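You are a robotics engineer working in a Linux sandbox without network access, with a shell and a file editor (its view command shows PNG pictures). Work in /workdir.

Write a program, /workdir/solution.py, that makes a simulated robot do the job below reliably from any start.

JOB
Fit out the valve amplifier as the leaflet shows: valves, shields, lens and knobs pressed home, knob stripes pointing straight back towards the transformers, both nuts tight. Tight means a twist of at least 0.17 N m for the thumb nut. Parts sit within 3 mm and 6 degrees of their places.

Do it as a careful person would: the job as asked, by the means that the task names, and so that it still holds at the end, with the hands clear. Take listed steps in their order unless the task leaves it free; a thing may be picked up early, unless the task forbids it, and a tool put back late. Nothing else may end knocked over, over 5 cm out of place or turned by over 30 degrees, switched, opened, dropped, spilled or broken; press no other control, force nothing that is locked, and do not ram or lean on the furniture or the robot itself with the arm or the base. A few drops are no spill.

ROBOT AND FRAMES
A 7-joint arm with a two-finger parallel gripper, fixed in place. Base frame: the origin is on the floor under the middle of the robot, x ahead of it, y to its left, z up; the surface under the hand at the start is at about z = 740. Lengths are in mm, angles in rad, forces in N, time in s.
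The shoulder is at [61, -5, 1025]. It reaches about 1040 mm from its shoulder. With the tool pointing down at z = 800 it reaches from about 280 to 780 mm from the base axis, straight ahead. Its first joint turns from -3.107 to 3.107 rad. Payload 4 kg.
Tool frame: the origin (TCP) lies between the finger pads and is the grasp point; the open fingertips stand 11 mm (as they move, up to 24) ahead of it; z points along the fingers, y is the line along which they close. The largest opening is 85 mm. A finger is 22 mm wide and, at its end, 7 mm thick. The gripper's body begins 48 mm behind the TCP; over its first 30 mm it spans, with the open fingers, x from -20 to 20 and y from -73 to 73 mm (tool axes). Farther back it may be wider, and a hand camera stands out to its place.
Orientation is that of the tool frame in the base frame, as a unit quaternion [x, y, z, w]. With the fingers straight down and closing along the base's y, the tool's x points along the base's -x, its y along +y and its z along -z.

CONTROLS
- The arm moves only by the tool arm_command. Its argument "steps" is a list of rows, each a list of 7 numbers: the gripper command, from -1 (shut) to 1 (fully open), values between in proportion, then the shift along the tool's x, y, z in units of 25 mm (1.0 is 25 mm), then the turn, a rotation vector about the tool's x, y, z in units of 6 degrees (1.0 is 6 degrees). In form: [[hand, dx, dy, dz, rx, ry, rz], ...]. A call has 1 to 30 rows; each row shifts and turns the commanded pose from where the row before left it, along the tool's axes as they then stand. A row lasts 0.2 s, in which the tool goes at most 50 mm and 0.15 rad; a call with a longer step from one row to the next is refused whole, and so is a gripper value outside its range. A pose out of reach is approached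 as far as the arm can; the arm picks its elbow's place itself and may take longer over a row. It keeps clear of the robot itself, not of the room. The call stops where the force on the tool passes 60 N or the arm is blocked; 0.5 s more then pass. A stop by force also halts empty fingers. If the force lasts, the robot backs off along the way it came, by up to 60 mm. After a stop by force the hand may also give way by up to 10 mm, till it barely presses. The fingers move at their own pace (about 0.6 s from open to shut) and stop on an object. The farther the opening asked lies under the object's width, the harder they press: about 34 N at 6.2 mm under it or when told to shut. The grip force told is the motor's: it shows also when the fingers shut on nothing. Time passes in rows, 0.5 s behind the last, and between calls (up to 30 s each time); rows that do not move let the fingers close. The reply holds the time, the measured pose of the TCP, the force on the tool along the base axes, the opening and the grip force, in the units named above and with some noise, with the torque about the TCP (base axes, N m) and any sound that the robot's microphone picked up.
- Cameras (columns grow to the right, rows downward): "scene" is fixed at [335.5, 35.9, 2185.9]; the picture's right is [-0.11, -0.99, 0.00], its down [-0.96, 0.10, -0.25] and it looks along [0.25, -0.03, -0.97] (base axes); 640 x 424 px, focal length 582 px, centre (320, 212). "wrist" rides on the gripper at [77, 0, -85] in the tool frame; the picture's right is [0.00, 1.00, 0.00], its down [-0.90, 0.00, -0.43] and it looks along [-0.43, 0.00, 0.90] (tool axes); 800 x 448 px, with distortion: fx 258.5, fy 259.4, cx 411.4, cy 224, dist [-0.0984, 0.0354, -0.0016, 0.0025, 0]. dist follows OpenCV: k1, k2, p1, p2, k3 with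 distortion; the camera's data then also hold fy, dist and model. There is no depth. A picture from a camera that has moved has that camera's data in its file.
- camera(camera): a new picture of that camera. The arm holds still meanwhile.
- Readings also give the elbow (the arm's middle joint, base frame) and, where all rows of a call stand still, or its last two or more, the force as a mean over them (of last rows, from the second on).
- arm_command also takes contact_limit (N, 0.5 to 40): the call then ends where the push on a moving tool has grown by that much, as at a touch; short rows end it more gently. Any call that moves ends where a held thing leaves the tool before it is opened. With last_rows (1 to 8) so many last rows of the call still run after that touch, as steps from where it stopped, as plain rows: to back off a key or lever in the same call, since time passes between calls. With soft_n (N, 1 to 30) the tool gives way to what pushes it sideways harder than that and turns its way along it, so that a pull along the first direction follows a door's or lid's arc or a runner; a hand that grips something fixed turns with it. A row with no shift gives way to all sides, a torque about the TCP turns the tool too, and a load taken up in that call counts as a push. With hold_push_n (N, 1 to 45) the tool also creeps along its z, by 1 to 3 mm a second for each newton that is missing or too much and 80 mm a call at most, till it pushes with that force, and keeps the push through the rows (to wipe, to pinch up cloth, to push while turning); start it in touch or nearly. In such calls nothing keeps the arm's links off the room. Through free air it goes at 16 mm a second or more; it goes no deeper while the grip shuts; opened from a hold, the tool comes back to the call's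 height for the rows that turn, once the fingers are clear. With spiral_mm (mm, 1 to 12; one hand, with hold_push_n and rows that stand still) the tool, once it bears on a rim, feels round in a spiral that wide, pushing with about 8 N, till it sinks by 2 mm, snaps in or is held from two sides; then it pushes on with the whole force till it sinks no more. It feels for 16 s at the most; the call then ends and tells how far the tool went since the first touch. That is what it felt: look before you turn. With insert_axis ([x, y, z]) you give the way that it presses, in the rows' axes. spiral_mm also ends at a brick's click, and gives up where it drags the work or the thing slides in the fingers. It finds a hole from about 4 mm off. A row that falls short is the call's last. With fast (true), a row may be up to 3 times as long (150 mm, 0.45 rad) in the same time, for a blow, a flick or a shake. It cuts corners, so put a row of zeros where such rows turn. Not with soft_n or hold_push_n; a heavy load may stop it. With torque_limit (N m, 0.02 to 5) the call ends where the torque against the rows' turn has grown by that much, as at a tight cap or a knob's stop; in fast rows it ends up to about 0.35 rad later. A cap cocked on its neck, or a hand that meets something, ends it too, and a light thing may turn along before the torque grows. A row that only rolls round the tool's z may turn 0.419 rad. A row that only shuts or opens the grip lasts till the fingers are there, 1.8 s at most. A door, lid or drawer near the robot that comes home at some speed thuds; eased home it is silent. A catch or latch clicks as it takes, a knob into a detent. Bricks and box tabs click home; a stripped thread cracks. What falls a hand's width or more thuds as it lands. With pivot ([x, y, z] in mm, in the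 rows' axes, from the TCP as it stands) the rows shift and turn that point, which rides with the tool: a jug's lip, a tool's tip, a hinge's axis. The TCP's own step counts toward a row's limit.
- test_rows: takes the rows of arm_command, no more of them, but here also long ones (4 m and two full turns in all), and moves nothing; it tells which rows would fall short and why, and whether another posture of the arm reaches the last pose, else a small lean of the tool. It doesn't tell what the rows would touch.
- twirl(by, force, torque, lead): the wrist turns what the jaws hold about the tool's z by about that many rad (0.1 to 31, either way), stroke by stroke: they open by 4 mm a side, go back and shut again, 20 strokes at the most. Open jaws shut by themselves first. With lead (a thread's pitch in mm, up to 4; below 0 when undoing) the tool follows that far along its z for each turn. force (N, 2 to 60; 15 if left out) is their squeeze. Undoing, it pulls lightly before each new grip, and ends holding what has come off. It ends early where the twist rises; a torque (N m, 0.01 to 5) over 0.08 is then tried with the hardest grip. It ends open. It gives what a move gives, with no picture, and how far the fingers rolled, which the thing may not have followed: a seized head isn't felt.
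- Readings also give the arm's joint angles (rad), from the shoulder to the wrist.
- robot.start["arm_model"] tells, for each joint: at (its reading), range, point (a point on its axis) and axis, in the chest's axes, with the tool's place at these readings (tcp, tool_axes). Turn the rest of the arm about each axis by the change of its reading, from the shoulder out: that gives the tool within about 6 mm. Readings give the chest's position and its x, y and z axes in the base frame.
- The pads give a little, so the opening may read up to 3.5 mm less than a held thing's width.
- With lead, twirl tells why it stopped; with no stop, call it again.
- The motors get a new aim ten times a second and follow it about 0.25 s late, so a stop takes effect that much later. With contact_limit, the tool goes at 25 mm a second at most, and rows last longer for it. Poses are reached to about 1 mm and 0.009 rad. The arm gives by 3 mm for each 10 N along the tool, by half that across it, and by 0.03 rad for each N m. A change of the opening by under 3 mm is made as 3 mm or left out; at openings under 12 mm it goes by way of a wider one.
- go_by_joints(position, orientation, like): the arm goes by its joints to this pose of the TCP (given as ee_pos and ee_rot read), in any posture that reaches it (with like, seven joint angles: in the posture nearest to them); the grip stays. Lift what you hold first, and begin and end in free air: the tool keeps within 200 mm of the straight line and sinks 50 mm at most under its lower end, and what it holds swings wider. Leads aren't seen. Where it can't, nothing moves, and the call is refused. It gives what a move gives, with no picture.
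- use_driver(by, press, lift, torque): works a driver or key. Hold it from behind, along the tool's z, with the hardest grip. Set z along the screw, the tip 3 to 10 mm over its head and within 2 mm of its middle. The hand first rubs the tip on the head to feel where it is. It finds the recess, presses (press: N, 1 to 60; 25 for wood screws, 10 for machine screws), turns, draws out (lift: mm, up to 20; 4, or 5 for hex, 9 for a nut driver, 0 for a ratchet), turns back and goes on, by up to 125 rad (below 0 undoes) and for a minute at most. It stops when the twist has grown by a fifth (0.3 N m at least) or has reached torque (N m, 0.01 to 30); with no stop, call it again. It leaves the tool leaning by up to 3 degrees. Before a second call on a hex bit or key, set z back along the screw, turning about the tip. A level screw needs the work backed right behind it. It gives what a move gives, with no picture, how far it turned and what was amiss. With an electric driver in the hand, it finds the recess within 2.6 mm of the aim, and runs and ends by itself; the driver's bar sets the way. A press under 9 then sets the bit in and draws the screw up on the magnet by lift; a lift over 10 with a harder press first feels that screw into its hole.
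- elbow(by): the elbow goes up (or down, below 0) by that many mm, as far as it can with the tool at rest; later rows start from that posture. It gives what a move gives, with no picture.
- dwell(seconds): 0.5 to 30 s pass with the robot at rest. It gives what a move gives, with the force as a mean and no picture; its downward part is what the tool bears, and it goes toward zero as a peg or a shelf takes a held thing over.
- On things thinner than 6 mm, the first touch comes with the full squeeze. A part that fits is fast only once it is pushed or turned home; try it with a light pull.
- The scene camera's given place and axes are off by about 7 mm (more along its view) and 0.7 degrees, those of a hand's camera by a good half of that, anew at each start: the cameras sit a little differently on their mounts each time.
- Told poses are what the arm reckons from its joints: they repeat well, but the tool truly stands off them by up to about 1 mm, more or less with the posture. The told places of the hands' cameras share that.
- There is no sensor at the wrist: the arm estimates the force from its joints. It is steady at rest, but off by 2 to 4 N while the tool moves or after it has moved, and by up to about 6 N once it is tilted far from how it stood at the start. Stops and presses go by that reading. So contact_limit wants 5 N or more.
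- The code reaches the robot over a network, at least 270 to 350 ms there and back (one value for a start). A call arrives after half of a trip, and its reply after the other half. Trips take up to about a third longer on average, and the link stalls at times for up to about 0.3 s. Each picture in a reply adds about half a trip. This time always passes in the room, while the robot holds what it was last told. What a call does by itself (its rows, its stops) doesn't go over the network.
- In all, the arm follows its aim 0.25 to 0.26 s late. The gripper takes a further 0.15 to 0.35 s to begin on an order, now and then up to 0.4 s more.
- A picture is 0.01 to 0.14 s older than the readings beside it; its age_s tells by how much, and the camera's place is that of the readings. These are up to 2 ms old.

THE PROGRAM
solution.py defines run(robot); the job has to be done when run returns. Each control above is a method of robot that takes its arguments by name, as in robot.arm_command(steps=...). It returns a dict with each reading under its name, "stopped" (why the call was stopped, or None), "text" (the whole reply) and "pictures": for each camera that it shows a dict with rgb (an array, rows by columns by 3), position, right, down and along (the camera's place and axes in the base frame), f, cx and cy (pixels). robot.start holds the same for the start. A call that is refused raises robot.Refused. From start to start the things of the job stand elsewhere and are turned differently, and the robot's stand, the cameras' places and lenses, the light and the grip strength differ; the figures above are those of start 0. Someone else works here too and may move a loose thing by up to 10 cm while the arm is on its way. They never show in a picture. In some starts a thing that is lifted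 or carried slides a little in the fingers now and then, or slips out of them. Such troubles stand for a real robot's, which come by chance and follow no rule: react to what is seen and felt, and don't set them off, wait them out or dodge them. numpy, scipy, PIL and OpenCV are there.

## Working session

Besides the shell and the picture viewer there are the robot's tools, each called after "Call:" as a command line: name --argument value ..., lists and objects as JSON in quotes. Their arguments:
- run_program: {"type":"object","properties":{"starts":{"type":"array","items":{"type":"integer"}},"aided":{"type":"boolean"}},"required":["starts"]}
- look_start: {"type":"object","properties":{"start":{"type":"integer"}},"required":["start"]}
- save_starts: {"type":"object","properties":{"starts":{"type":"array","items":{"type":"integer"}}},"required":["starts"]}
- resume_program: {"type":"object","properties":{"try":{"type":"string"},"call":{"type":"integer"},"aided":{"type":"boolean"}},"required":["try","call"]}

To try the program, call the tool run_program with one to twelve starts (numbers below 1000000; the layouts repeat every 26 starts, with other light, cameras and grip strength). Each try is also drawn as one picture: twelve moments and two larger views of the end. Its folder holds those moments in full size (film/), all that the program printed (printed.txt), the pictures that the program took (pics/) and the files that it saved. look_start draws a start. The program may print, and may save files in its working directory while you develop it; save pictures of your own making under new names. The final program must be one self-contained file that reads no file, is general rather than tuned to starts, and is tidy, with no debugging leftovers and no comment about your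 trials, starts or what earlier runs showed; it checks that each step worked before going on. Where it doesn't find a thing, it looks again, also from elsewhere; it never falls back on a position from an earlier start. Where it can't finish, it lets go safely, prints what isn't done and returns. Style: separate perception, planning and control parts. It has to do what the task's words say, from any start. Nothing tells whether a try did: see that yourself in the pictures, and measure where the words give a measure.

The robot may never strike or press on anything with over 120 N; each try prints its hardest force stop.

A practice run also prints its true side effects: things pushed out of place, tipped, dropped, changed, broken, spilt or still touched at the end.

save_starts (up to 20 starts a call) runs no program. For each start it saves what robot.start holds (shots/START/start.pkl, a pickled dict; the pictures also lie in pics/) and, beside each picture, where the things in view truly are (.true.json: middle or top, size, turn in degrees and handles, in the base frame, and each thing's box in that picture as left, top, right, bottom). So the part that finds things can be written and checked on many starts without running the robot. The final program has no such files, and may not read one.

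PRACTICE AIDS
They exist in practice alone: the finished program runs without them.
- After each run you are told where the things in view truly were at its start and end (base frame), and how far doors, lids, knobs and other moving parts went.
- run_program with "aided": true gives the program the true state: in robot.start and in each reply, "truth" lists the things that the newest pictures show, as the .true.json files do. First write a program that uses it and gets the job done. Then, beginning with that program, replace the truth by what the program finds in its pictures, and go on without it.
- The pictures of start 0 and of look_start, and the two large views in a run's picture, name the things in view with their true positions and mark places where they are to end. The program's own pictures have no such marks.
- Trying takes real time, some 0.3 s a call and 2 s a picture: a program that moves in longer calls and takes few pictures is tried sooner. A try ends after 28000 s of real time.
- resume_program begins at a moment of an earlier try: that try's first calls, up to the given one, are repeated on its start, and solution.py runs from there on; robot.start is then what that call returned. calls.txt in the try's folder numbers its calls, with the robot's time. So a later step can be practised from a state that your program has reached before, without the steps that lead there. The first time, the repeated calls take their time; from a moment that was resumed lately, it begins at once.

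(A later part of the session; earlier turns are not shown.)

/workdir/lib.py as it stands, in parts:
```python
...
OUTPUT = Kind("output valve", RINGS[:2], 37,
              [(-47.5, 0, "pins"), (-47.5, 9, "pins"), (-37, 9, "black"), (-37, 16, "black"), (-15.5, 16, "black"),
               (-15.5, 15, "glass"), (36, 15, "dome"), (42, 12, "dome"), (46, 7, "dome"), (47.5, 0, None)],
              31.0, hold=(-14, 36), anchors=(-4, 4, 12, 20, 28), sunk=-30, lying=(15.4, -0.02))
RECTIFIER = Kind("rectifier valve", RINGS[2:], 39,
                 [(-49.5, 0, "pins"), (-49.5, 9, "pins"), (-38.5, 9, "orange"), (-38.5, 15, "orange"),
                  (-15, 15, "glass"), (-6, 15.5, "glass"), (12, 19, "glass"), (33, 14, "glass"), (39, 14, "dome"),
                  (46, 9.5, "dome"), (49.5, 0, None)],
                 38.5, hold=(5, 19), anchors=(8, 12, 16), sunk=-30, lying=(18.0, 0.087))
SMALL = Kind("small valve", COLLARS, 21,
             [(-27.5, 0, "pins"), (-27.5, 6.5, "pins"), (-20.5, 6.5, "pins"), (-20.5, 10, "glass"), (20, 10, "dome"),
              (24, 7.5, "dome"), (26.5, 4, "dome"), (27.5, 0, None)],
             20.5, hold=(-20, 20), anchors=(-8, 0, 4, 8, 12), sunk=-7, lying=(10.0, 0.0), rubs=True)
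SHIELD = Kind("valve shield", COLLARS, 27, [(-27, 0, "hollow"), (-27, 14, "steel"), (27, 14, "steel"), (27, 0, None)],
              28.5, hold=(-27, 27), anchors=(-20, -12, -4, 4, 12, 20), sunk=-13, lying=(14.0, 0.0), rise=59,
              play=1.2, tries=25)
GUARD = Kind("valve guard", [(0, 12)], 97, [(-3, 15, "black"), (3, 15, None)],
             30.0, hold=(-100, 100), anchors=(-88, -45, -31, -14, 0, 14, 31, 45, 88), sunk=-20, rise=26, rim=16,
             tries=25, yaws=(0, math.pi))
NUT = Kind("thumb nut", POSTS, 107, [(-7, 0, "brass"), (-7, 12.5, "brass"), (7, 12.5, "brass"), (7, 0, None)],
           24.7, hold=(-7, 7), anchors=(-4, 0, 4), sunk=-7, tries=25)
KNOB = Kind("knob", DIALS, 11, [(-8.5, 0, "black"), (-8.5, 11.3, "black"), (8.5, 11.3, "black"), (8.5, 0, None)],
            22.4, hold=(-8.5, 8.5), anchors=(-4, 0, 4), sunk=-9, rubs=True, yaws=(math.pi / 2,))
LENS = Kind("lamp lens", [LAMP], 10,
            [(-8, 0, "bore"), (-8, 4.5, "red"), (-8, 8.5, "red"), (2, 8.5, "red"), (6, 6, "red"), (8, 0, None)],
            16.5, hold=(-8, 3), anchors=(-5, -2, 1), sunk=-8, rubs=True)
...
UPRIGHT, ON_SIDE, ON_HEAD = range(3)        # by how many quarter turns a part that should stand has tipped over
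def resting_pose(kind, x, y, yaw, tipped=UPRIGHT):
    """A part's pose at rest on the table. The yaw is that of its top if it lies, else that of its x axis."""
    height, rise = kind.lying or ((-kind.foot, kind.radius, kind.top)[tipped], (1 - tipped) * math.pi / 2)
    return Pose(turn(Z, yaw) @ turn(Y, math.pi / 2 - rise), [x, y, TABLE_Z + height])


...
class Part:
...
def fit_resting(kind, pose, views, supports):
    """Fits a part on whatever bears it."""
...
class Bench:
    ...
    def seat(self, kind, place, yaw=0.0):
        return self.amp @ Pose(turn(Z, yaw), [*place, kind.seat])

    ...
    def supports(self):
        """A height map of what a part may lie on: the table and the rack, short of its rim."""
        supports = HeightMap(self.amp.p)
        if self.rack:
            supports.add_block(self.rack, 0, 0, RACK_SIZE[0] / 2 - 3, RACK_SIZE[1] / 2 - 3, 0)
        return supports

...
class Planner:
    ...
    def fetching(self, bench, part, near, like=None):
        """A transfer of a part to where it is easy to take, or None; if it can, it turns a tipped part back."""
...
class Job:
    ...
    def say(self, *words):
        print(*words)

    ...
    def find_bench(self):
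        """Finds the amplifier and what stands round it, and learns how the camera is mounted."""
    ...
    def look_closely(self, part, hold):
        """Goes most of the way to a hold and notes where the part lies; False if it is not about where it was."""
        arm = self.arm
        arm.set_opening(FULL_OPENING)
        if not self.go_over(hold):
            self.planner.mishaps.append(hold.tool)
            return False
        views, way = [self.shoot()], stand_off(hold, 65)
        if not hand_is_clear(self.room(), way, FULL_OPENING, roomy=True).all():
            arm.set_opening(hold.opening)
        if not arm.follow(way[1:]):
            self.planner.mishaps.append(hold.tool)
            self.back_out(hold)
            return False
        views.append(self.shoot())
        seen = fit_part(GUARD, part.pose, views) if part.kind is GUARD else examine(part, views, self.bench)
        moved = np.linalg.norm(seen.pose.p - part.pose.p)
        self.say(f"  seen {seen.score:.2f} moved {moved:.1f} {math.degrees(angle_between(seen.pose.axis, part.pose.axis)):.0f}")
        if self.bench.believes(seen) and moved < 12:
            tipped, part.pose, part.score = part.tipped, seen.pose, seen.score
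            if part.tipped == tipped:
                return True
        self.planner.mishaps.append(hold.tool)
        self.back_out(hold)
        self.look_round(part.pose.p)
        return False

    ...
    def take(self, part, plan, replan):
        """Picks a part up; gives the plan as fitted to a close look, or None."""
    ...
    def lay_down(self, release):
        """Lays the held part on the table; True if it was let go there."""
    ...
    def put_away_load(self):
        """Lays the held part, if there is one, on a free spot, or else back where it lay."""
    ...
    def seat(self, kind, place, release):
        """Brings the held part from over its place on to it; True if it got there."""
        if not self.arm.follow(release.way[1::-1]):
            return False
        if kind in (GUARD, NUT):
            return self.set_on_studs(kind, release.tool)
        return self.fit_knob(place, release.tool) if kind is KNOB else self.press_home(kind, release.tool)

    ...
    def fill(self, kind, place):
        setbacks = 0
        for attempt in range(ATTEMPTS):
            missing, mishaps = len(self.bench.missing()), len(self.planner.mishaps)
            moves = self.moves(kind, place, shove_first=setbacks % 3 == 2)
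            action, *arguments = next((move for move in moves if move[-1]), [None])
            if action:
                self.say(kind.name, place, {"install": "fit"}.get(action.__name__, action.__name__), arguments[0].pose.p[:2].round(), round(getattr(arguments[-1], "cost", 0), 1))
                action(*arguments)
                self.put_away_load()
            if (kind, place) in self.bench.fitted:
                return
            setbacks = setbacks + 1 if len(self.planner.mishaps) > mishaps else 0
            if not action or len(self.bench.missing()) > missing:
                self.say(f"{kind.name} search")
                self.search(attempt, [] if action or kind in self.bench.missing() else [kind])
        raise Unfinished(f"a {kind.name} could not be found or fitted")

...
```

```bash
cd /workdir && cat src/b2_parts.py
```

```text
# ---- The loose parts ----

LIKELY, SURE = 0.45, 0.7        # the least scores at which a part counts as seen: on bare table, and among strangers


def appearance(kind, pose, eye, spacing=1.5):
    """What a part shows to a camera at eye: points in its own frame, their layers of COLOURS and their shares.

    The points are those of its near side, and a band of bare wood round its outline.
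    """
    points, normals, areas, colours = surface(kind, spacing)
    eye = pose.inverse()(eye)
    weights = areas * np.sum(normals * unit(eye - points), axis=1) * np.where(colours == "pins", 0.5, 1)
    front = weights > 0
    screen = axes_from(eye, unit([0.3, 0.9, 0.1]))
    depth = np.linalg.norm(eye)
    flat = points @ screen
    corners = cv2.convexHull((flat[:, :2] * depth / (depth - flat[:, 2:])).astype(np.float32))[:, 0]
    corners = np.vstack([corners, corners[:1]])
    along = np.append(0, np.cumsum(np.linalg.norm(np.diff(corners, axis=0), axis=1)))
    stops = np.arange(0, along[-1], spacing)
    outline = np.column_stack([np.interp(stops, along, corners[:, i]) for i in range(2)])
    outward = unit(np.roll(outline, -1, 0) - np.roll(outline, 1, 0))[:, ::-1] * [1, -1]
    band = np.vstack([outline + outward * gap for gap in (1.2, 2.7, 4.2)]) @ screen[:, :2].T
    layers = [COLOURS.index(colour) for colour in colours[front]] + [0] * len(band)
    shares = np.zeros((len(layers), 2))
    shares[:-len(band), 0], shares[-len(band):, 1] = weights[front] / weights[front].sum(), 1 / len(band)
    return np.vstack([points[front], band]), np.array(layers), shares


def agreement(fits, shares):
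    """One score from 0 to 1 out of the colour fits of a part's body and of the band round it."""
    body, band = (fits @ shares).T
    return body * (0.2 + 0.8 * band)


class Likeness:
    """Scores poses of a part near a given one, from 0 to 1, by how well they explain some views."""

    def __init__(self, kind, pose, views):
        self.looks = []
        for view in views:
            points, layers, shares = appearance(kind, pose, view.lens.pose.p, 2.0 if kind.radius > 14 else 1.3)
            seen = sample(view.clear, view.lens.project(pose(points))[None])[0] > 0.99
            if shares[seen].sum(axis=0).min() > 0.4:
                self.looks.append((view, points[seen], layers[seen], shares[seen] / shares[seen].sum(axis=0)))

    def __call__(self, poses):
        scores = [agreement(view.colour_at(np.stack([pose(points) for pose in poses]), layers), shares)
                  for view, points, layers, shares in self.looks]
        return np.mean(scores, axis=0) if scores else np.zeros(len(poses))


def climb(score, pose, shifts, turns, steps):
    """Improves a pose by shifts along some directions and turns about some axes (given in rad per mm)."""
    moves = [(shift, np.zeros(3)) for shift in shifts] + [(np.zeros(3), axis) for axis in turns]
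    moves = np.array(moves).reshape(-1, 6)
    for step in steps:
        trials = [pose.turned(move[3:], pose.p).shifted(move[:3]) for move in np.vstack([moves, -moves]) * step]
        here, *others = score([pose] + trials)
        ahead, behind = np.reshape(others, (2, -1))
        amounts = np.clip(0.5 * (ahead - behind) / np.maximum(2 * here - ahead - behind, 1e-4), -1, 1)
        move = amounts * step @ moves
        pose = pose.turned(move[3:], pose.p).shifted(move[:3])
    return pose


def fit_part(kind, pose, views, free=False, rough=4.0):
    """The part that fits the views best near a pose: at rest on its support, or else free in space."""
    lever = GUARD_HALF_LENGTH / 2 if kind is GUARD else max(kind.top * 0.7, 15)
    along = heading(Part(kind, pose).yaw)
    shifts, turns = [along, np.cross(Z, along)], [Z / lever] if kind.long or Part(kind, pose).lies else []
    if free:
        shifts, turns = list(pose.R.T), list(pose.R.T[:3 if kind is GUARD else 2] / lever)
    elif kind.long:
        runs = rough * np.arange(-7, 8)
        scores = Likeness(kind, pose, views)([pose.shifted(run * along) for run in runs])
        pose = pose.shifted(runs[np.argmax(scores - np.abs(runs) / 1000)] * along)
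    for steps in ((rough, rough, rough * 0.6, 2), (1.5, 1.0, 1.0)):
        likeness = Likeness(kind, pose, views)
        pose = climb(likeness, pose, shifts, turns, steps)
    return Part(kind, pose, likeness([pose])[0])


def best_views(point, views, count, clear_sight):
    """The views that show a point largest and most from above."""
    def quality(view):
        ray = view.lens.pose.p - point
        return unit(ray)[2] ** 2 / np.linalg.norm(ray)

    rim = point + 25 * np.array([[X, -X, Y, -Y]])
    usable = (view for view in sorted(views, key=quality, reverse=True)
              if sample(view.clear, view.lens.project(rim)).min() > 0.99 and clear_sight(point, view.lens.pose.p))
    return list(itertools.islice(usable, count))


def mosaic(views, points, images, screens=()):
    """The views' images blended over a grid of points, each where it is seen most from above.

    Screens are point sets whose hulls may block the sight.
    """
    total, weights = 0.0, 1e-9
    for view in views:
        pixels, clear = view.lens.project(points), view.clear.copy()
        for screen in screens:
            view.cover(clear, screen, 0)
        ray = view.lens.pose.p - points
        distance = np.linalg.norm(ray, axis=-1)
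        weight = (sample(clear, pixels) > 0.99) * (ray[..., 2] / distance) ** 16 * (300 / distance) ** 2
        weight = weight.astype(np.float32)
        total += weight * np.array([sample(image, pixels) for image in images(view)])
        weights = weights + weight
    return total / weights


def propose(views, kinds, centre, half, screens, allowed, step=2.5):
    """Rough parts of these kinds that seem to rest at allowed points in a square round a centre."""
    grid = plane_grid(Pose(np.eye(3), [*centre[:2], TABLE_Z + 14]), half, half, step)
    layers = mosaic(views, grid.astype(np.float32), lambda view: np.split(view.colours, len(COLOURS)), screens) / 255
    solid = (cv2.blur(layers[1:].max(axis=0), (3, 3)) > 0.45).astype(np.uint8)
    solid &= 1 - cv2.morphologyEx(solid, cv2.MORPH_OPEN, np.ones((round(90 / step),) * 2, np.uint8))
    seeds = np.flatnonzero(solid & allowed(grid))
    places = grid.reshape(-1, 3)[seeds]
    for kind in kinds:
        yaws = degrees_range(172.5, 15) if kind.lying else degrees_range(88.5, 3) if kind is GUARD else [0.0]
        scores = []
        for yaw in yaws:
            pose = resting_pose(kind, 0, 0, yaw)
            points, layer, shares = appearance(kind, pose, pose.p + 1e4 * Z, 7.0 if kind is GUARD else 4.0)
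            x, y = np.round(pose(points)[:, :2] / step).astype(int).T
            offsets = (layer * len(grid) + y) * len(grid) + x
            scores.append(np.concatenate([agreement(layers.take(some[:, None] + offsets, mode="clip"), shares)
                                          for some in np.array_split(seeds, 16)]))
        best, which = np.max(scores, axis=0), np.argmax(scores, axis=0)
        for _ in range(len(kind.places) + 4):
            if not len(best) or best.max() < 0.35:
                break
            i = best.argmax()
            yield Part(kind, resting_pose(kind, *places[i, :2], yaws[which[i]]))
            best[np.linalg.norm(places - places[i], axis=1) < (100 if kind is GUARD else 0.4 * kind.top + 10)] = 0


def end_over_end(pose):
    return pose @ Pose(turn(Y, math.pi), np.zeros(3))


def open_end_evidence(shield, views):
    """Above zero if a shield's seam and its dark mouth are at the end taken as the open one."""
    evidence, heights = 0.0, np.arange(-15, 15.1, 0.5)
    for view in views:
        eye, brightness = view.lens.pose.p, view.tones()[..., 0]
        towards = axes_from(shield.axis, eye - shield.p)
        arc = 14 * turn(Z, np.linspace(-0.8, 0.8, 15))[..., 0] @ towards.T
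        light, clear = view.flatten(brightness, shield.p + arc[:, None] + np.outer(heights, shield.axis))
        if clear.all():
            line = light.mean(axis=0)
            dip = (line[:-8] + line[8:]) / 2 - line[4:-4]
            evidence += dip[np.abs(heights[4:-4] + 10) < 2].max() - dip[np.abs(heights[4:-4] - 10) < 2].max()
            end = np.sign((eye - shield.p) @ shield.axis)
            face = shield(Z * end * SHIELD.top + 8 * turn(Z, degrees_range(170, 20))[..., 0])
            facing = unit(eye - face.mean(axis=0)) @ shield.axis * end
            darkness = -0.75 - np.median(view.flatten(brightness, face[None])[0])
            evidence -= 0.15 * end * np.clip(darkness, -0.3 * ramp(facing, 0.35, 0.55), 0.4 * ramp(facing, 0.1, 0.25))
    return evidence


def stripe_pose(knob, view, spread=174):
    """A knob's pose with its x axis along the stripe on its top, which is sought within so many degrees; or None."""
    def stripe(x, y):
        return ramp(np.abs(y), 1.5, 0.9) * ramp(x, -0.3, 0.3), (np.hypot(x, y) < 9.7) & (np.abs(y) < 5.5) & (x > -5)

    top = knob.shifted(knob.axis * KNOB.top)
    for half, yaws in ((15, degrees_range(spread, 6)), (11.5, degrees_range(6, 0.5))):
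        blue, _ = view.flatten(view.rgb[..., 2], plane_grid(top, half, half, 0.25))
        score, top = slide_and_turn(blue, top, 0.25, stripe, 10, yaws)
    return Pose(top.R, knob.p) if score > 0.6 else None


def come_to_rest(part, supports):
    """A part's pose once it has sunk down where it is: flat on the table, or borne by what is under it."""
    kind = part.kind
    pose = resting_pose(kind, *part.pose.p[:2], part.yaw, part.tipped)

    def depths(pose):
        points = Part(kind, pose).points(2.0)
        return supports.at(points) - points[:, 2]

    if np.count_nonzero(depths(pose) > 3) < 10:
        return pose
    across = np.cross(Z, heading(part.yaw))
    sloping = [pose.turned(across * angle, pose.p) for angle in degrees_range(28 * kind.long, 0.5)]
    return min((pose.shifted(depths(pose).max() * Z) for pose in sloping), key=lambda pose: pose.p[2])


def examine_guard(pose, views, first_pose):
    """Fits the guard: on its rest if it is where it first lay, else at the likeliest height and slope."""
    def fit(height, slope):
        flat = resting_pose(GUARD, *pose.p[:2], bearing(pose.R[:, 0]))
        return fit_part(GUARD, flat @ Pose(turn(Y, slope), height * Z), views)

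    on_rest = fit(GUARD_REST_HEIGHT, 0)
    if not first_pose or np.linalg.norm(np.abs(first_pose.inverse()(on_rest.pose(100 * X))) - 100 * X) < 10:
        return on_rest
    return max(on_rest, fit(0, 0), fit(5, 0), fit(9, 0.07), fit(9, -0.07), key=lambda part: part.score)


def fit_resting(kind, pose, views, supports):
    """Fits a part on whatever bears it."""
    part = fit_part(kind, pose, views)
    for _ in range(2):
        pose = come_to_rest(part, supports)
        if abs(pose.p[2] - part.pose.p[2]) > 1 or angle_between(pose.axis, part.pose.axis) > 0.03:
            part = fit_part(kind, pose, views)
    return part


def examine_lying(kind, pose, views, supports):
    """Fits a valve or a shield, and settles which way round it lies."""
    part = fit_resting(kind, pose, views, supports)
    if kind is SMALL:
        part = max(part, fit_part(kind, end_over_end(part.pose), views), key=lambda part: part.score)
    if kind is SHIELD and open_end_evidence(part.pose, views) < -0.005:
        part = fit_part(kind, end_over_end(part.pose), views, rough=1.5)
    return part


def bore_evidence(part, views):
    """How much darker a standing part's upper face is in its middle than farther out, as a logarithm."""
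    rings = part.pose.p + part.kind.top * Z + np.multiply.outer([1.2, 6.5], turn(Z, degrees_range(170, 20))[..., 0])
    middle, outer = np.mean([np.log(view.flatten(view.rgb, rings)[0] + 8) for view in views], axis=(0, 3))
    return np.median(outer) - middle.mean()


def examine_standing(known, views, supports):
    """Fits a nut, a knob or the lens, which may have fallen on its side or on its head.

    Some views hardly tell whether it lies, or which end is its top; then what was known of it decides.
    """
    kind = known.kind

    def fit(near, tipped, yaws=(0,)):
        poses = [come_to_rest(Part(kind, resting_pose(kind, *near.pose.p[:2], known.yaw + yaw, tipped)), supports)
                 for yaw in yaws]
        return fit_resting(kind, max(poses, key=lambda pose: Likeness(kind, pose, views)([pose])[0]), views, supports)

    standing = fit(known, UPRIGHT)
    if standing.score < LIKELY / 2:
        return standing
    lying = fit(standing, ON_SIDE, degrees_range(180, 30)[1:])
    standing = max(standing, fit(lying, UPRIGHT), key=lambda part: part.score)
    lying.note = standing.note = (standing.score, lying.score, bore_evidence(standing, views))
    if bore_evidence(standing, views) > 0.18:
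        standing = fit(standing, ON_HEAD)
        standing.note = lying.note
    if lying.score > standing.score + (-0.04 if known.lies else 0.01):
        return replace(lying, pose=end_over_end(lying.pose)) if lying.pose.axis @ known.pose.axis < -0.5 else lying
    if kind is KNOB and not standing.tipped:
        nearest = min(views, key=lambda view: np.linalg.norm(view.lens.pose.p - standing.pose.p))
        standing.pose = stripe_pose(standing.pose, nearest) or standing.pose
    return standing


def overlap(a, b):
    """True if one part's core runs through the other."""
    def core(part):
        return part.pose.p + np.outer(np.linspace(-1, 1, 24) * part.kind.core, part.spine)

    apart = np.linalg.norm(core(a)[:, None] - core(b), axis=2).min()
    return apart < 0.7 * (a.kind.radius + b.kind.radius)
```

```bash
cd /workdir && cat dev/tips.py dev/half2.py dev/wrap.py; cat tmp/s7.py
```

```text
def _work(self):
    self.find_bench()
    b, log = self.bench, []
    for kind in (NUT, KNOB, LENS):
        part = min((p for p in b.loose if p.kind is kind), key=lambda p: abs(np.linalg.norm(p.pose.p[:2]) - 560))
        for state in (0, 1, 2, 1, 0):
            n = self.arm.robot._n
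            self.look_from(poses_over(part.pose.p))
            if len(log) % 5 == 4:
                log.append((kind.name, state, n, self.arm.robot._n, part.pose.R, part.pose.p))
                break
            if state != 1:
                part.pose = resting_pose(kind, *part.pose.p[:2], 0, ON_HEAD)
            before = set(b.loose)
            for _ in range(3):
                plan = self.planner.fetching(b, part, self.arm.joints)
                self.say(kind.name, state, part.pose.p.round(), plan and (round(plan.grip.cost, 1), round(plan.release.cost, 1), plan.load.pose.p.round(1), plan.load.pose.axis.round(2), (plan.release.tool @ plan.load.pose).p.round()))
                plan = plan and self.take(part, plan, lambda like: self.planner.fetching(b, part, self.arm.joints, like))
                if plan or part not in b.loose:
                    break
            log.append((kind.name, state, n, self.arm.robot._n, part.pose.R, part.pose.p))
            _pickle.dump(log, open("tips.pkl", "wb"))
            if not plan or not self.lay_down(plan.release):
                self.put_away_load()
                log += [None] * (-len(log) % 5)
                break
            part = (set(b.loose) - before).pop()
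    _pickle.dump(log, open("tips.pkl", "wb"))


Job.work = _work


_fill = Job.fill
def _skip(self, kind, place):
    if kind in (OUTPUT, RECTIFIER, SMALL, SHIELD):
        self.bench.fitted[kind, place] = Part(kind, self.bench.seat(kind, place))
    else:
        try: _fill(self, kind, place)
        except Unfinished as e:
            print("Not done:", e)
            if self.load: raise
Job.fill = _skip
ATTEMPTS = 4


# ---- development wrapper: logs every call so that a try can be replayed ----
import pickle as _pickle, time as _time


class _Logged:
    def __init__(self, robot):
        self._robot, self.Refused, self.start = robot, robot.Refused, robot.start
        self._file = open("log.pkl", "wb")
        self._n = 0
        self._save("start", {}, robot.start)

    def _save(self, name, args, reply):
        if isinstance(reply, dict) and reply.get("pictures"):
            reply = dict(reply, pictures={c: dict(p, rgb=None) for c, p in reply["pictures"].items()})
        _pickle.dump((self._n, name, args, reply), self._file)
        self._file.flush()

    def __getattr__(self, name):
        def call(**args):
            self._n += 1
            try:
                reply = getattr(self._robot, name)(**args)
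            except self.Refused as refusal:
                self._save(name, args, str(refusal))
                raise
            self._save(name, args, reply)
            if isinstance(reply, dict) and reply.get("time_s", 0) > globals().get("DEV_LIMIT", 4200):
                raise SystemExit("dev time limit")
            return reply
        return call


_plain_run = run


def run(robot):
    try:
        _plain_run(_Logged(robot))
    except SystemExit as e:
        print(e)
    import resource
    open("say.txt", "a").write("peak MB %d\n" % (resource.getrusage(resource.RUSAGE_SELF).ru_maxrss / 1024))


import builtins as _b, traceback as _tb
_LOG = [None]


def _say(self, *words):
    with open("say.txt", "a") as f:
        _b.print(getattr(self.arm.robot, "_n", 0), *words, file=f)


if "Job" in globals():
    Job.say = _say
    Arm.say = lambda self, *w: _say(type("J", (), {"arm": self})(), *w)
import sys; sys.path.insert(0,'.')
from dev.data import *
for s in map(int,sys.argv[1:]):
    V,amp,st=survey(s)
    lf=find_leaflet(V,amp); b=Bench(amp,lf,fit_riser(V,lf),find_rack(V,amp,560,178))
    b.loose=find_parts(V,b,b.missing(),amp.p,640)
    b.strangers=map_strangers(V,b)
    save_bench(s,b,st)
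    L=load(folder(s),False); T=[]
    for n,name,a,r in L:
        if isinstance(r,dict):
            for t in r.get('truth') or []:
                if t['name'] in NAMES and not any(u['name']==t['name'] and np.abs(np.subtract(u['centre'],t['centre'])).max()<3 for u in T): T.append(t)
    out=[]
    for c in b.loose:
        ts=[t for t in T if NAMES[t['name']] is c.kind]
        if not ts: out.append(f'{c.kind.name}: no truth'); continue
        t=min(ts,key=lambda t:np.linalg.norm(np.subtract(t['centre'],c.pose.p)))
        d=np.linalg.norm(np.subtract(t['centre'],c.pose.p))
        flip=False
        if c.kind.lying and t['tilt']>60:
            y=math.radians(t['yaw']+{OUTPUT:-90,RECTIFIER:-90,SMALL:-90}.get(c.kind,0))
            flip=abs(wrap(y-bearing(c.pose.axis)))>.3
        if d>4 or flip: out.append(f'{c.kind.name} off {d:.0f} flip {flip} score {c.score:.2f} at {c.pose.p.round()} (truths {len(ts)})')
    print(s,len(b.loose),'min score %.2f'%min(c.score for c in b.loose),out,flush=True)
```

```bash
cd /workdir && cat src/b3_room.py src/d_control.py
```

```text
# ---- What else stands on the table ----


def find_rack(views, guess, span, spread):
    """The pose of the valve rack, found by its holes within a span and so many degrees of a guess; or None."""
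    def rack_print(x, y):
        holes = np.any([np.hypot(x - a, y - b) < r for a, b, r in RACK_HOLES], axis=0)
        board = (np.abs(x) < RACK_SIZE[0] / 2) & (np.abs(y) < RACK_SIZE[1] / 2)
        return np.where(holes, -1, 0.25 * board), (np.abs(x) < 108) & (np.abs(y) < 63)

    def shade(view):
        light, redness, yellowness = cv2.split(view.tones())
        return [np.where((yellowness > -0.17) & (redness < 0.15), (light - yellowness).clip(-0.6, 0.2), 0)]

    pose = guess.at_height(TABLE_Z + RACK_SIZE[2])
    for span, step, yaws in ((span, 4.0, degrees_range(spread, 4)), (10, 1.0, degrees_range(4, 0.5))):
        image = mosaic(views, plane_grid(pose, span + 124, span + 124, step), shade)[0]
        score, pose = slide_and_turn(image + 0.01 * np.sin(np.indices(image.shape).sum(axis=0) * 2.0),
                                     pose, step, rack_print, 124, yaws)
    return pose if score > 0.45 else None


def carve(views, amp, points):
    """Where on a level grid space may be filled: no view looks through it at bare wood or at the amplifier."""
    empty = np.zeros(points.shape[:2], bool)
    chassis = amp(loft_points([(z, -164, 164, -114, 114) for z in (0, -DECK_HEIGHT)], 20))
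    for view in views:
        bare = view.bare.copy()
        view.cover(bare, chassis, 1)
        values, clear = view.flatten(bare, points)
        empty |= clear & (values > 0)
    return ~empty


def find_leaflet(views, amp):
    """The rough pose of the leaflet's lower edge, found as a wide thing behind the amplifier, or None."""
    def outline(x, y):
        return (y > 0) & (np.abs(x) < LEAFLET_SIZE[0] / 2), (np.abs(x) < 260) & (y > -40) & (y < 70)

    frame = Pose(turn(Z, bearing(amp.p) - math.pi / 2), [*amp.p[:2], RISER_Z + 6]) @ Pose(np.eye(3), 180 * Y)
    filled = carve(views, amp, plane_grid(frame, 560, 560, 5.0))
    score, pose = slide_and_turn(filled, frame, 5.0, outline, 280, degrees_range(50, 1))
    return pose.shifted(-6 * Z) if score > 0.6 else None


def fit_riser(views, leaflet):
    """The pose of the riser under the leaflet, fitted to the edges of the shadow between its legs."""
    (half, drop), t = RISER_OPENING, np.linspace(0, 1, 30)[:, None]
    legs = [side * half * X - (drop + 3 + 60 * t) * Z for side in (-1, 1)]
    edges = np.vstack([(2 * t - 1) * (half - 9) * X - drop * Z, *legs])
    band = (edges + np.repeat([Z, -X, X], len(t), axis=0) * np.linspace(-4.5, 4.5, 6)[:, None, None]).reshape(-1, 3)
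    lights = [np.log(cv2.GaussianBlur(view.rgb.mean(axis=2), (0, 0), 0.6) + 8) for view in views]

    def contrast(poses):
        points, total = np.array([pose(band) for pose in poses]), 0
        for view, light in zip(views, lights):
            values, clear = (layer.reshape(len(poses), 2, 3, -1) for layer in view.flatten(light, points))
            steps = np.diff(values.mean(axis=2), axis=1)[:, 0]
            total += np.sum(steps.clip(-0.4, 0.4) * clear.all(axis=(1, 2)), axis=1)
        return total

    poses = [leaflet @ Pose(turn(Z, yaw), [x, y, 0])
             for x in range(-28, 29, 4) for y in range(-21, 22, 3) for yaw in degrees_range(4.5, 1.5)]
    return climb(contrast, poses[contrast(poses).argmax()], [X, Y], [Z / half], (2, 2, 1))


def disc(radius):
    return cv2.getStructuringElement(cv2.MORPH_ELLIPSE, (2 * round(radius) + 1,) * 2)


class HeightMap:
    """The height of the highest thing over each square millimetre round a centre."""

    HALF = 800

    def __init__(self, centre, heights=None):
        self.centre = centre
        self.heights = np.full((2 * self.HALF + 1,) * 2, TABLE_Z, np.float32) if heights is None else heights
        self.widened = {0: self.heights}

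    def copy(self):
        return HeightMap(self.centre, self.heights.copy())

    def grid(self, z, step):
        return plane_grid(Pose(np.eye(3), [*self.centre[:2], z]), self.HALF, self.HALF, step)

    def cells(self, points):
        return tuple(np.clip(points[..., i] - (self.centre[i] - self.HALF - 0.5), 0, 2 * self.HALF).astype(np.int32)
                     for i in (1, 0))

    def at(self, points, margin=0):
        """The greatest height within a margin round each point."""
        if margin not in self.widened:
            known = max(m for m in self.widened if m < margin)
            kernel = disc(margin - known) if margin < 20 else np.ones((2 * (margin - known) + 1,) * 2, np.uint8)
            self.widened[margin] = cv2.dilate(self.widened[known], kernel)
        return self.widened[margin][self.cells(points)]

    def footprint(self, points, margin=0):
        """The cells under the convex hull of some points, as a window of the map and a mask in it."""
        row, column = self.cells(points)
        top, left = max(row.min() - margin, 0), max(column.min() - margin, 0)
        window = self.heights[top:row.max() + margin + 1, left:column.max() + margin + 1]
        mask = np.zeros(window.shape, np.uint8)
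        fill_hull(mask, np.column_stack([column - left, row - top]), 1)
        return window, cv2.dilate(mask, disc(margin)) > 0

    def erase(self, points, margin):
        window, mask = self.footprint(points, margin)
        window[mask] = TABLE_Z

    def add_block(self, pose, x, y, half_x, half_y, height):
        corners = pose([(x + i * half_x, y + j * half_y, height) for i in (-1, 1) for j in (-1, 1)])
        window, mask = self.footprint(corners)
        window[mask] = np.maximum(window[mask], corners[0, 2])

    def add_part(self, part):
        points = part.points(0.7)
        np.maximum.at(self.heights, self.cells(points), points[:, 2].astype(np.float32))

    def clear_sight(self, point, eye):
        """True if nothing taller than a lying part stands between a point and a camera."""
        ray = point + np.outer(np.linspace(0, 1, 60), eye - point)
        ray = ray[ray[:, 2] > point[2] + 38]
        return bool(np.all(self.at(ray) < ray[:, 2]))


@dataclass
class Bench:
    """What is known of the things on the table."""

    amp: Pose
    leaflet: Pose
    riser: Pose
    rack: Pose = None
    guard_rest: Pose = None
    strangers: HeightMap = None                      # things that are no part of the job
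    loose: list = field(default_factory=list)
    fitted: dict = field(default_factory=dict)       # by (kind, place)

    def seat(self, kind, place, yaw=0.0):
        return self.amp @ Pose(turn(Z, yaw), [*place, kind.seat])

    def missing(self):
        """The kind of each part whose whereabouts are not known."""
        known = [part.kind for part in [*self.loose, *self.fitted.values()]]
        return [kind for kind in LEAFLET_ORDER for _ in kind.places[known.count(kind):]]

    def on_table(self, points, margin=0):
        """True for points over the stretch of table that is worked on."""
        x, y, _ = np.moveaxis(self.riser.inverse()(points), -1, 0)
        return (np.abs(x) < BENCH_HALF_WIDTH - margin) & (y > margin - BENCH_DEPTH) & (y < WALL_DEPTH - 7 - margin)

    def believes(self, part):
        """True if a part shows well enough for where it is seen."""
        return part.score > (SURE if self.strangers and self.strangers.at(part.pose.p) > TABLE_Z else LIKELY)

    def screens(self):
        """The riser with the leaflet, and the amplifier, each as points on its outline."""
        width, depth, height = LEAFLET_SIZE
        return [self.riser(loft_points([(-20, -RISER_HALF_WIDTH, RISER_HALF_WIDTH, -10, WALL_DEPTH),
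                                        (height, -width / 2, width / 2, depth - 10, depth)], 30)),
                self.amp(loft_points([(z, -160, 160, -110, 110) for z in (0, -20)], 30))]

    def supports(self):
        """A height map of what a part may lie on: the table and the rack, short of its rim."""
        supports = HeightMap(self.amp.p)
        if self.rack:
            supports.add_block(self.rack, 0, 0, RACK_SIZE[0] / 2 - 3, RACK_SIZE[1] / 2 - 3, 0)
        return supports

    def room(self, without=()):
        """A height map of all but the given parts."""
        room = self.strangers.copy() if self.strangers else HeightMap(self.amp.p)
        room.add_block(self.amp, 0, 0, 162, 112, 0)
        for places, half_x, half_y, height in DECK_BLOCKS:
            for x, y in places:
                room.add_block(self.amp, x, y, half_x, half_y, height)
        width, depth, height = LEAFLET_SIZE
        for y in np.arange(-4, WALL_DEPTH, 4):
            room.add_block(self.leaflet, 0, y + 2, width / 2 + 3, 2, min((y + 8) / depth, 1) * height)
        room.add_block(self.riser, 0, WALL_DEPTH / 2, RISER_HALF_WIDTH, WALL_DEPTH / 2 + RISER_OVERHANG, 2)
        for x in range(-700, 701, 100):
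            room.add_block(self.riser, x, WALL_DEPTH + 30, 50, 30, 800)
        if self.rack:
            room.add_block(self.rack, 0, 0, RACK_SIZE[0] / 2, RACK_SIZE[1] / 2, 0)
        for block in GUARD_REST_BLOCKS if self.guard_rest else ():
            room.add_block(self.guard_rest.at_height(TABLE_Z), *block)
        for part in [*self.loose, *self.fitted.values()]:
            if part not in without:
                room.add_part(part)
        return room


def map_strangers(views, bench, step=5.0):
    """A height map of whatever stands on the table and is none of the known things."""
    strangers = HeightMap(bench.amp.p)
    standing = bench.on_table(strangers.grid(TABLE_Z, step))
    heights = np.full(standing.shape, TABLE_Z, np.float32)
    for z in TABLE_Z + np.arange(8, 140, 10):
        standing &= carve(views, bench.amp, strangers.grid(z, step))
        heights[standing] = z + 12
    strangers.heights[:] = cv2.resize(heights, strangers.heights.shape, interpolation=cv2.INTER_NEAREST)
    strangers.erase(bench.amp(loft_points([(0, -162, 162, -112, 112)] * 2)), 14)
    for part in bench.loose:
        strangers.erase(part.points(4.0), 20)
    solid = cv2.morphologyEx(strangers.heights, cv2.MORPH_OPEN, np.ones((13, 13), np.uint8))
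    return HeightMap(bench.amp.p, cv2.dilate(solid, disc(6)))


def leaning_in_rack(views, bench, room):
    """Rough poses of small valves that stand or lean in the rack's holes."""
    for x, y, _ in RACK_HOLES if bench.rack else ():
        hole = bench.rack([x, y, -4])
        near = best_views(hole, views, 3, room.clear_sight)
        poses = [Pose(R, hole + R[:, 2] * SMALL.top * 0.75)
                 for R in [np.eye(3)] + [turn(Z, yaw) @ turn(Y, 0.42) for yaw in degrees_range(165, 30)]]
        scores = [Likeness(SMALL, pose, near)([pose])[0] for pose in poses]
        if max(scores) > 0.35:
            yield poses[np.argmax(scores)]


def examine(part, views, bench):
    """A roughly known part as these views show it."""
    if part.kind is GUARD:
        return examine_guard(part.pose, views, bench.guard_rest)
    if not part.kind.lying:
        return examine_standing(part, views, bench.supports())
    if abs(part.spine[2]) > 0.6:
        return fit_part(part.kind, part.pose, views, free=True, rough=2.5)
    return examine_lying(part.kind, part.pose, views, bench.supports())


def find_parts(views, bench, wanted, centre, half, expected=()):
    """The likeliest parts of the wanted kinds in a square round a centre, where some may be expected to lie."""
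    room, wanted, chosen = bench.room(), list(wanted), []

    def near(pose):
        return best_views(pose.p, views, 4, room.clear_sight)

    def allowed(points):
        return bench.on_table(points, -25) & (room.at(points) < TABLE_Z + DECK_HEIGHT - 5)

    proposed = propose(views, dict.fromkeys(wanted), centre, half, bench.screens(), allowed)
    found = [part for part in (examine(part, near(part.pose), bench) for part in proposed) if allowed(part.pose.p)]
    found += [examine(part, near(part.pose), bench) for part in expected]
    if SMALL in wanted:
        found += [fit_part(SMALL, pose, near(pose), free=True) for pose in leaning_in_rack(views, bench, room)]
    for part in sorted(filter(bench.believes, found), key=lambda part: -part.score):
        if part.kind in wanted and not any(overlap(part, other) for other in chosen + bench.loose):
            chosen.append(part)
            wanted.remove(part.kind)
    return chosen


# ======================================================================================
# Control
# ======================================================================================


class Arm:
    """Sends moves to the robot and keeps its latest readings."""

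    def __init__(self, robot):
        self.robot = robot
        self.opening = FULL_OPENING
        self.sounds = ""
        self.note(robot.start)

    def note(self, reply):
        """Keeps a reply's readings; False if its call was stopped."""
        self.pose = Pose(Rotation.from_quat(reply["ee_rot"]).as_matrix(), reply["ee_pos"])
        self.joints = np.array(reply["joint angles"])
        self.gap, self.force = reply["finger_gap"], np.array(reply["wrist_force"])
        self.text = reply.get("text", "")
        self.sounds += "".join(line for line in self.text.splitlines() if line.startswith("heard"))
        return not reply.get("stopped")

    def row(self, shift=(0, 0, 0), rotation=(0, 0, 0)):
        return [self.opening / FULL_OPENING * 2 - 1, *(float(v) / 25 for v in shift),
                *(math.degrees(v) / 6 for v in rotation)]

    def rows(self, start, goal, step):
        rotation = Rotation.from_matrix(start.R.T @ goal.R).as_rotvec()
        shift = goal.p - start.p
        count = math.ceil(max(np.linalg.norm(shift) / step, np.linalg.norm(rotation) / 0.12, 1))
        frames = start.R @ Rotation.from_rotvec(np.outer(np.arange(count) / count, rotation)).as_matrix()
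        return [self.row(R.T @ shift / count, rotation / count) for R in frames]

    def run_rows(self, rows, **options):
        return all(self.note(self.robot.arm_command(steps=rows[first:first + 30], **options))
                   for first in range(0, len(rows), 30))

    def follow(self, poses, step=25.0, **options):
        """Moves in straight lines through some poses; False if the move was stopped."""
        legs = itertools.pairwise([self.pose, *poses])
        return self.run_rows([row for start, goal in legs for row in self.rows(start, goal, step)], **options)

    def settle(self, goal):
        """Takes out what is left between the tool and a pose that it has all but reached."""
        if np.linalg.norm(goal.p - self.pose.p) > 0.5 or np.trace(goal.R.T @ self.pose.R) < 3 - 0.005 ** 2:
            self.follow([goal], 10.0)

    def feel_to(self, goal, limit=8.0):
        """Moves slowly to a pose; False if the tool touched something first."""
        return self.follow([goal], 4.0, contact_limit=limit)

    def swing(self, way, posture):
        """Goes by the joints to the last of some poses, or through them all if that is refused; False if stopped."""
        try:
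            return self.note(self.robot.go_by_joints(position=way[-1].p.tolist(), like=posture.tolist(),
                                                     orientation=Rotation.from_matrix(way[-1].R).as_quat().tolist()))
        except self.robot.Refused:
            self.say("  refused", self.joints.round(1), posture.round(1))
            return self.follow(way)

    def set_opening(self, opening):
        if opening != self.opening:
            self.opening = float(opening)
            self.run_rows([self.row()])

    def holds(self, kind):
        return kind.width - 4.5 < self.gap < kind.width + 2.5

    @property
    def snapped(self):
        return "snap" in self.sounds

    def press_down(self, line, unloaded, least, most, floor):
        """Pushes the held part down a line, harder as it yields, till it snaps home; then eases off.

        The arm bends under a push, so each short step also steers the tool back to the line.
        """
        aim, touch = self.pose, self.pose.p[2]
        for _ in range(16):
            step = line.at_height(self.pose.p[2] - 3)
            aim = aim @ self.pose.inverse() @ step
            if not self.follow([step]):
                return
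            enough = min(least + 8 * (touch - self.pose.p[2]), most)
            if self.snapped or self.force[2] - unloaded > enough or self.pose.p[2] < floor:
                break
        self.say("   push", round(self.force[2] - unloaded), round(touch - self.pose.p[2], 1))
        self.run_rows(self.rows(aim, self.pose, 25.0))

    def spiral_in(self, width, force):
        """Feels round on a rim for the hole, and presses the held part into it."""
        self.run_rows([self.row()] * 2, hold_push_n=force, spiral_mm=width, insert_axis=(-Z @ self.pose.R).tolist())

    def twist(self, angle, about):
        """Turns the held part about the upright through a point."""
        pivot = self.pose.inverse()(about).tolist()
        self.run_rows([self.row(rotation=Z @ self.pose.R * angle / 4)] * 4, pivot=pivot)

    def drag(self, touch, by):
        """Comes down to bear lightly on what it touches at about a pose, moves level, and rises again."""
        for depth in (3, 5, 7):
            self.follow([touch.shifted(-depth * Z)], 1.5)
            if self.pose.p[2] > touch.p[2] - depth + 1.2:
                break
        self.follow([self.pose.shifted(by)], 3.0)
        self.follow([self.pose.shifted(10 * Z)], 2.0)

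    def screw_down(self, angle, torque, pitch):
        """Turns a nut clockwise by about this angle, and ends open; True if the twist rose to the torque."""
        self.note(self.robot.twirl(by=angle, force=15, torque=torque, lead=pitch))
        self.opening = self.gap
        return "rose to the torque" in self.text

    def picture(self):
        return self.robot.camera(camera="wrist")["pictures"]["wrist"]
```

```bash
cd /workdir && export OMP_NUM_THREADS=1 && cat > dev/tips2.py <<'EOF'


_examine = examine


def _pretend(part, views, bench):
    return fit_resting(part.kind, part.pose, views, bench.supports())


def _work(self):
    global examine
    self.find_bench()
    b = self.bench
    for kind in (OUTPUT, RECTIFIER, SMALL, SHIELD):
        for place in kind.places:
            b.fitted[kind, place] = Part(kind, b.seat(kind, place))
    examine, done = _pretend, []
    for kind, turns in ((NUT, 2), (KNOB, 1), (KNOB, 2), (LENS, 2)):
        part = min((p for p in b.loose if p.kind is kind and p not in done), key=lambda p: abs(np.linalg.norm(p.pose.p[:2]) - 560))
        part.pose = resting_pose(kind, *part.pose.p[:2], 0, ON_HEAD)
        for _ in range(turns):
            before = set(b.loose)
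            plan = self.planner.fetching(b, part, self.arm.joints)
            self.say("SETUP", kind.name, part.tipped, part.pose.p.round())
            plan = plan and self.take(part, plan, lambda like: self.planner.fetching(b, part, self.arm.joints, like))
            if not plan or not self.lay_down(plan.release):
                self.put_away_load()
                break
            part = (set(b.loose) - before).pop()
        done.append(part)
    examine = _examine
    self.fetched = set()
    for part in done:
        if part in b.loose:
            b.loose.remove(part)
    self.say("REAL")
    for kind in (GUARD, NUT, KNOB, LENS):
        for place in kind.places:
            self.fill(kind, place)
            self.to_do.remove(kind)


Job.work = _work
EOF
python - <<'EOF'
from dev.ed import sub
sub('e_job.py', '''arguments[0].pose.p[:2].round(), round(''', '''arguments[0].pose.p[:2].round(), arguments[0].tipped, round(''')
sub('e_job.py', '''seen.pose.axis, part.pose.axis)):.0f}")''', '''seen.pose.axis, part.pose.axis)):.0f}", seen.note and np.round(seen.note, 2))''')
EOF
dev/build.sh lib.py; dev/build.sh solution.py dev/tips2.py dev/wrap.py; (nohup python tmp/s7.py $(seq 0 25) > tmp/s7.txt 2>&1 &)
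```

```text
(no output)
```

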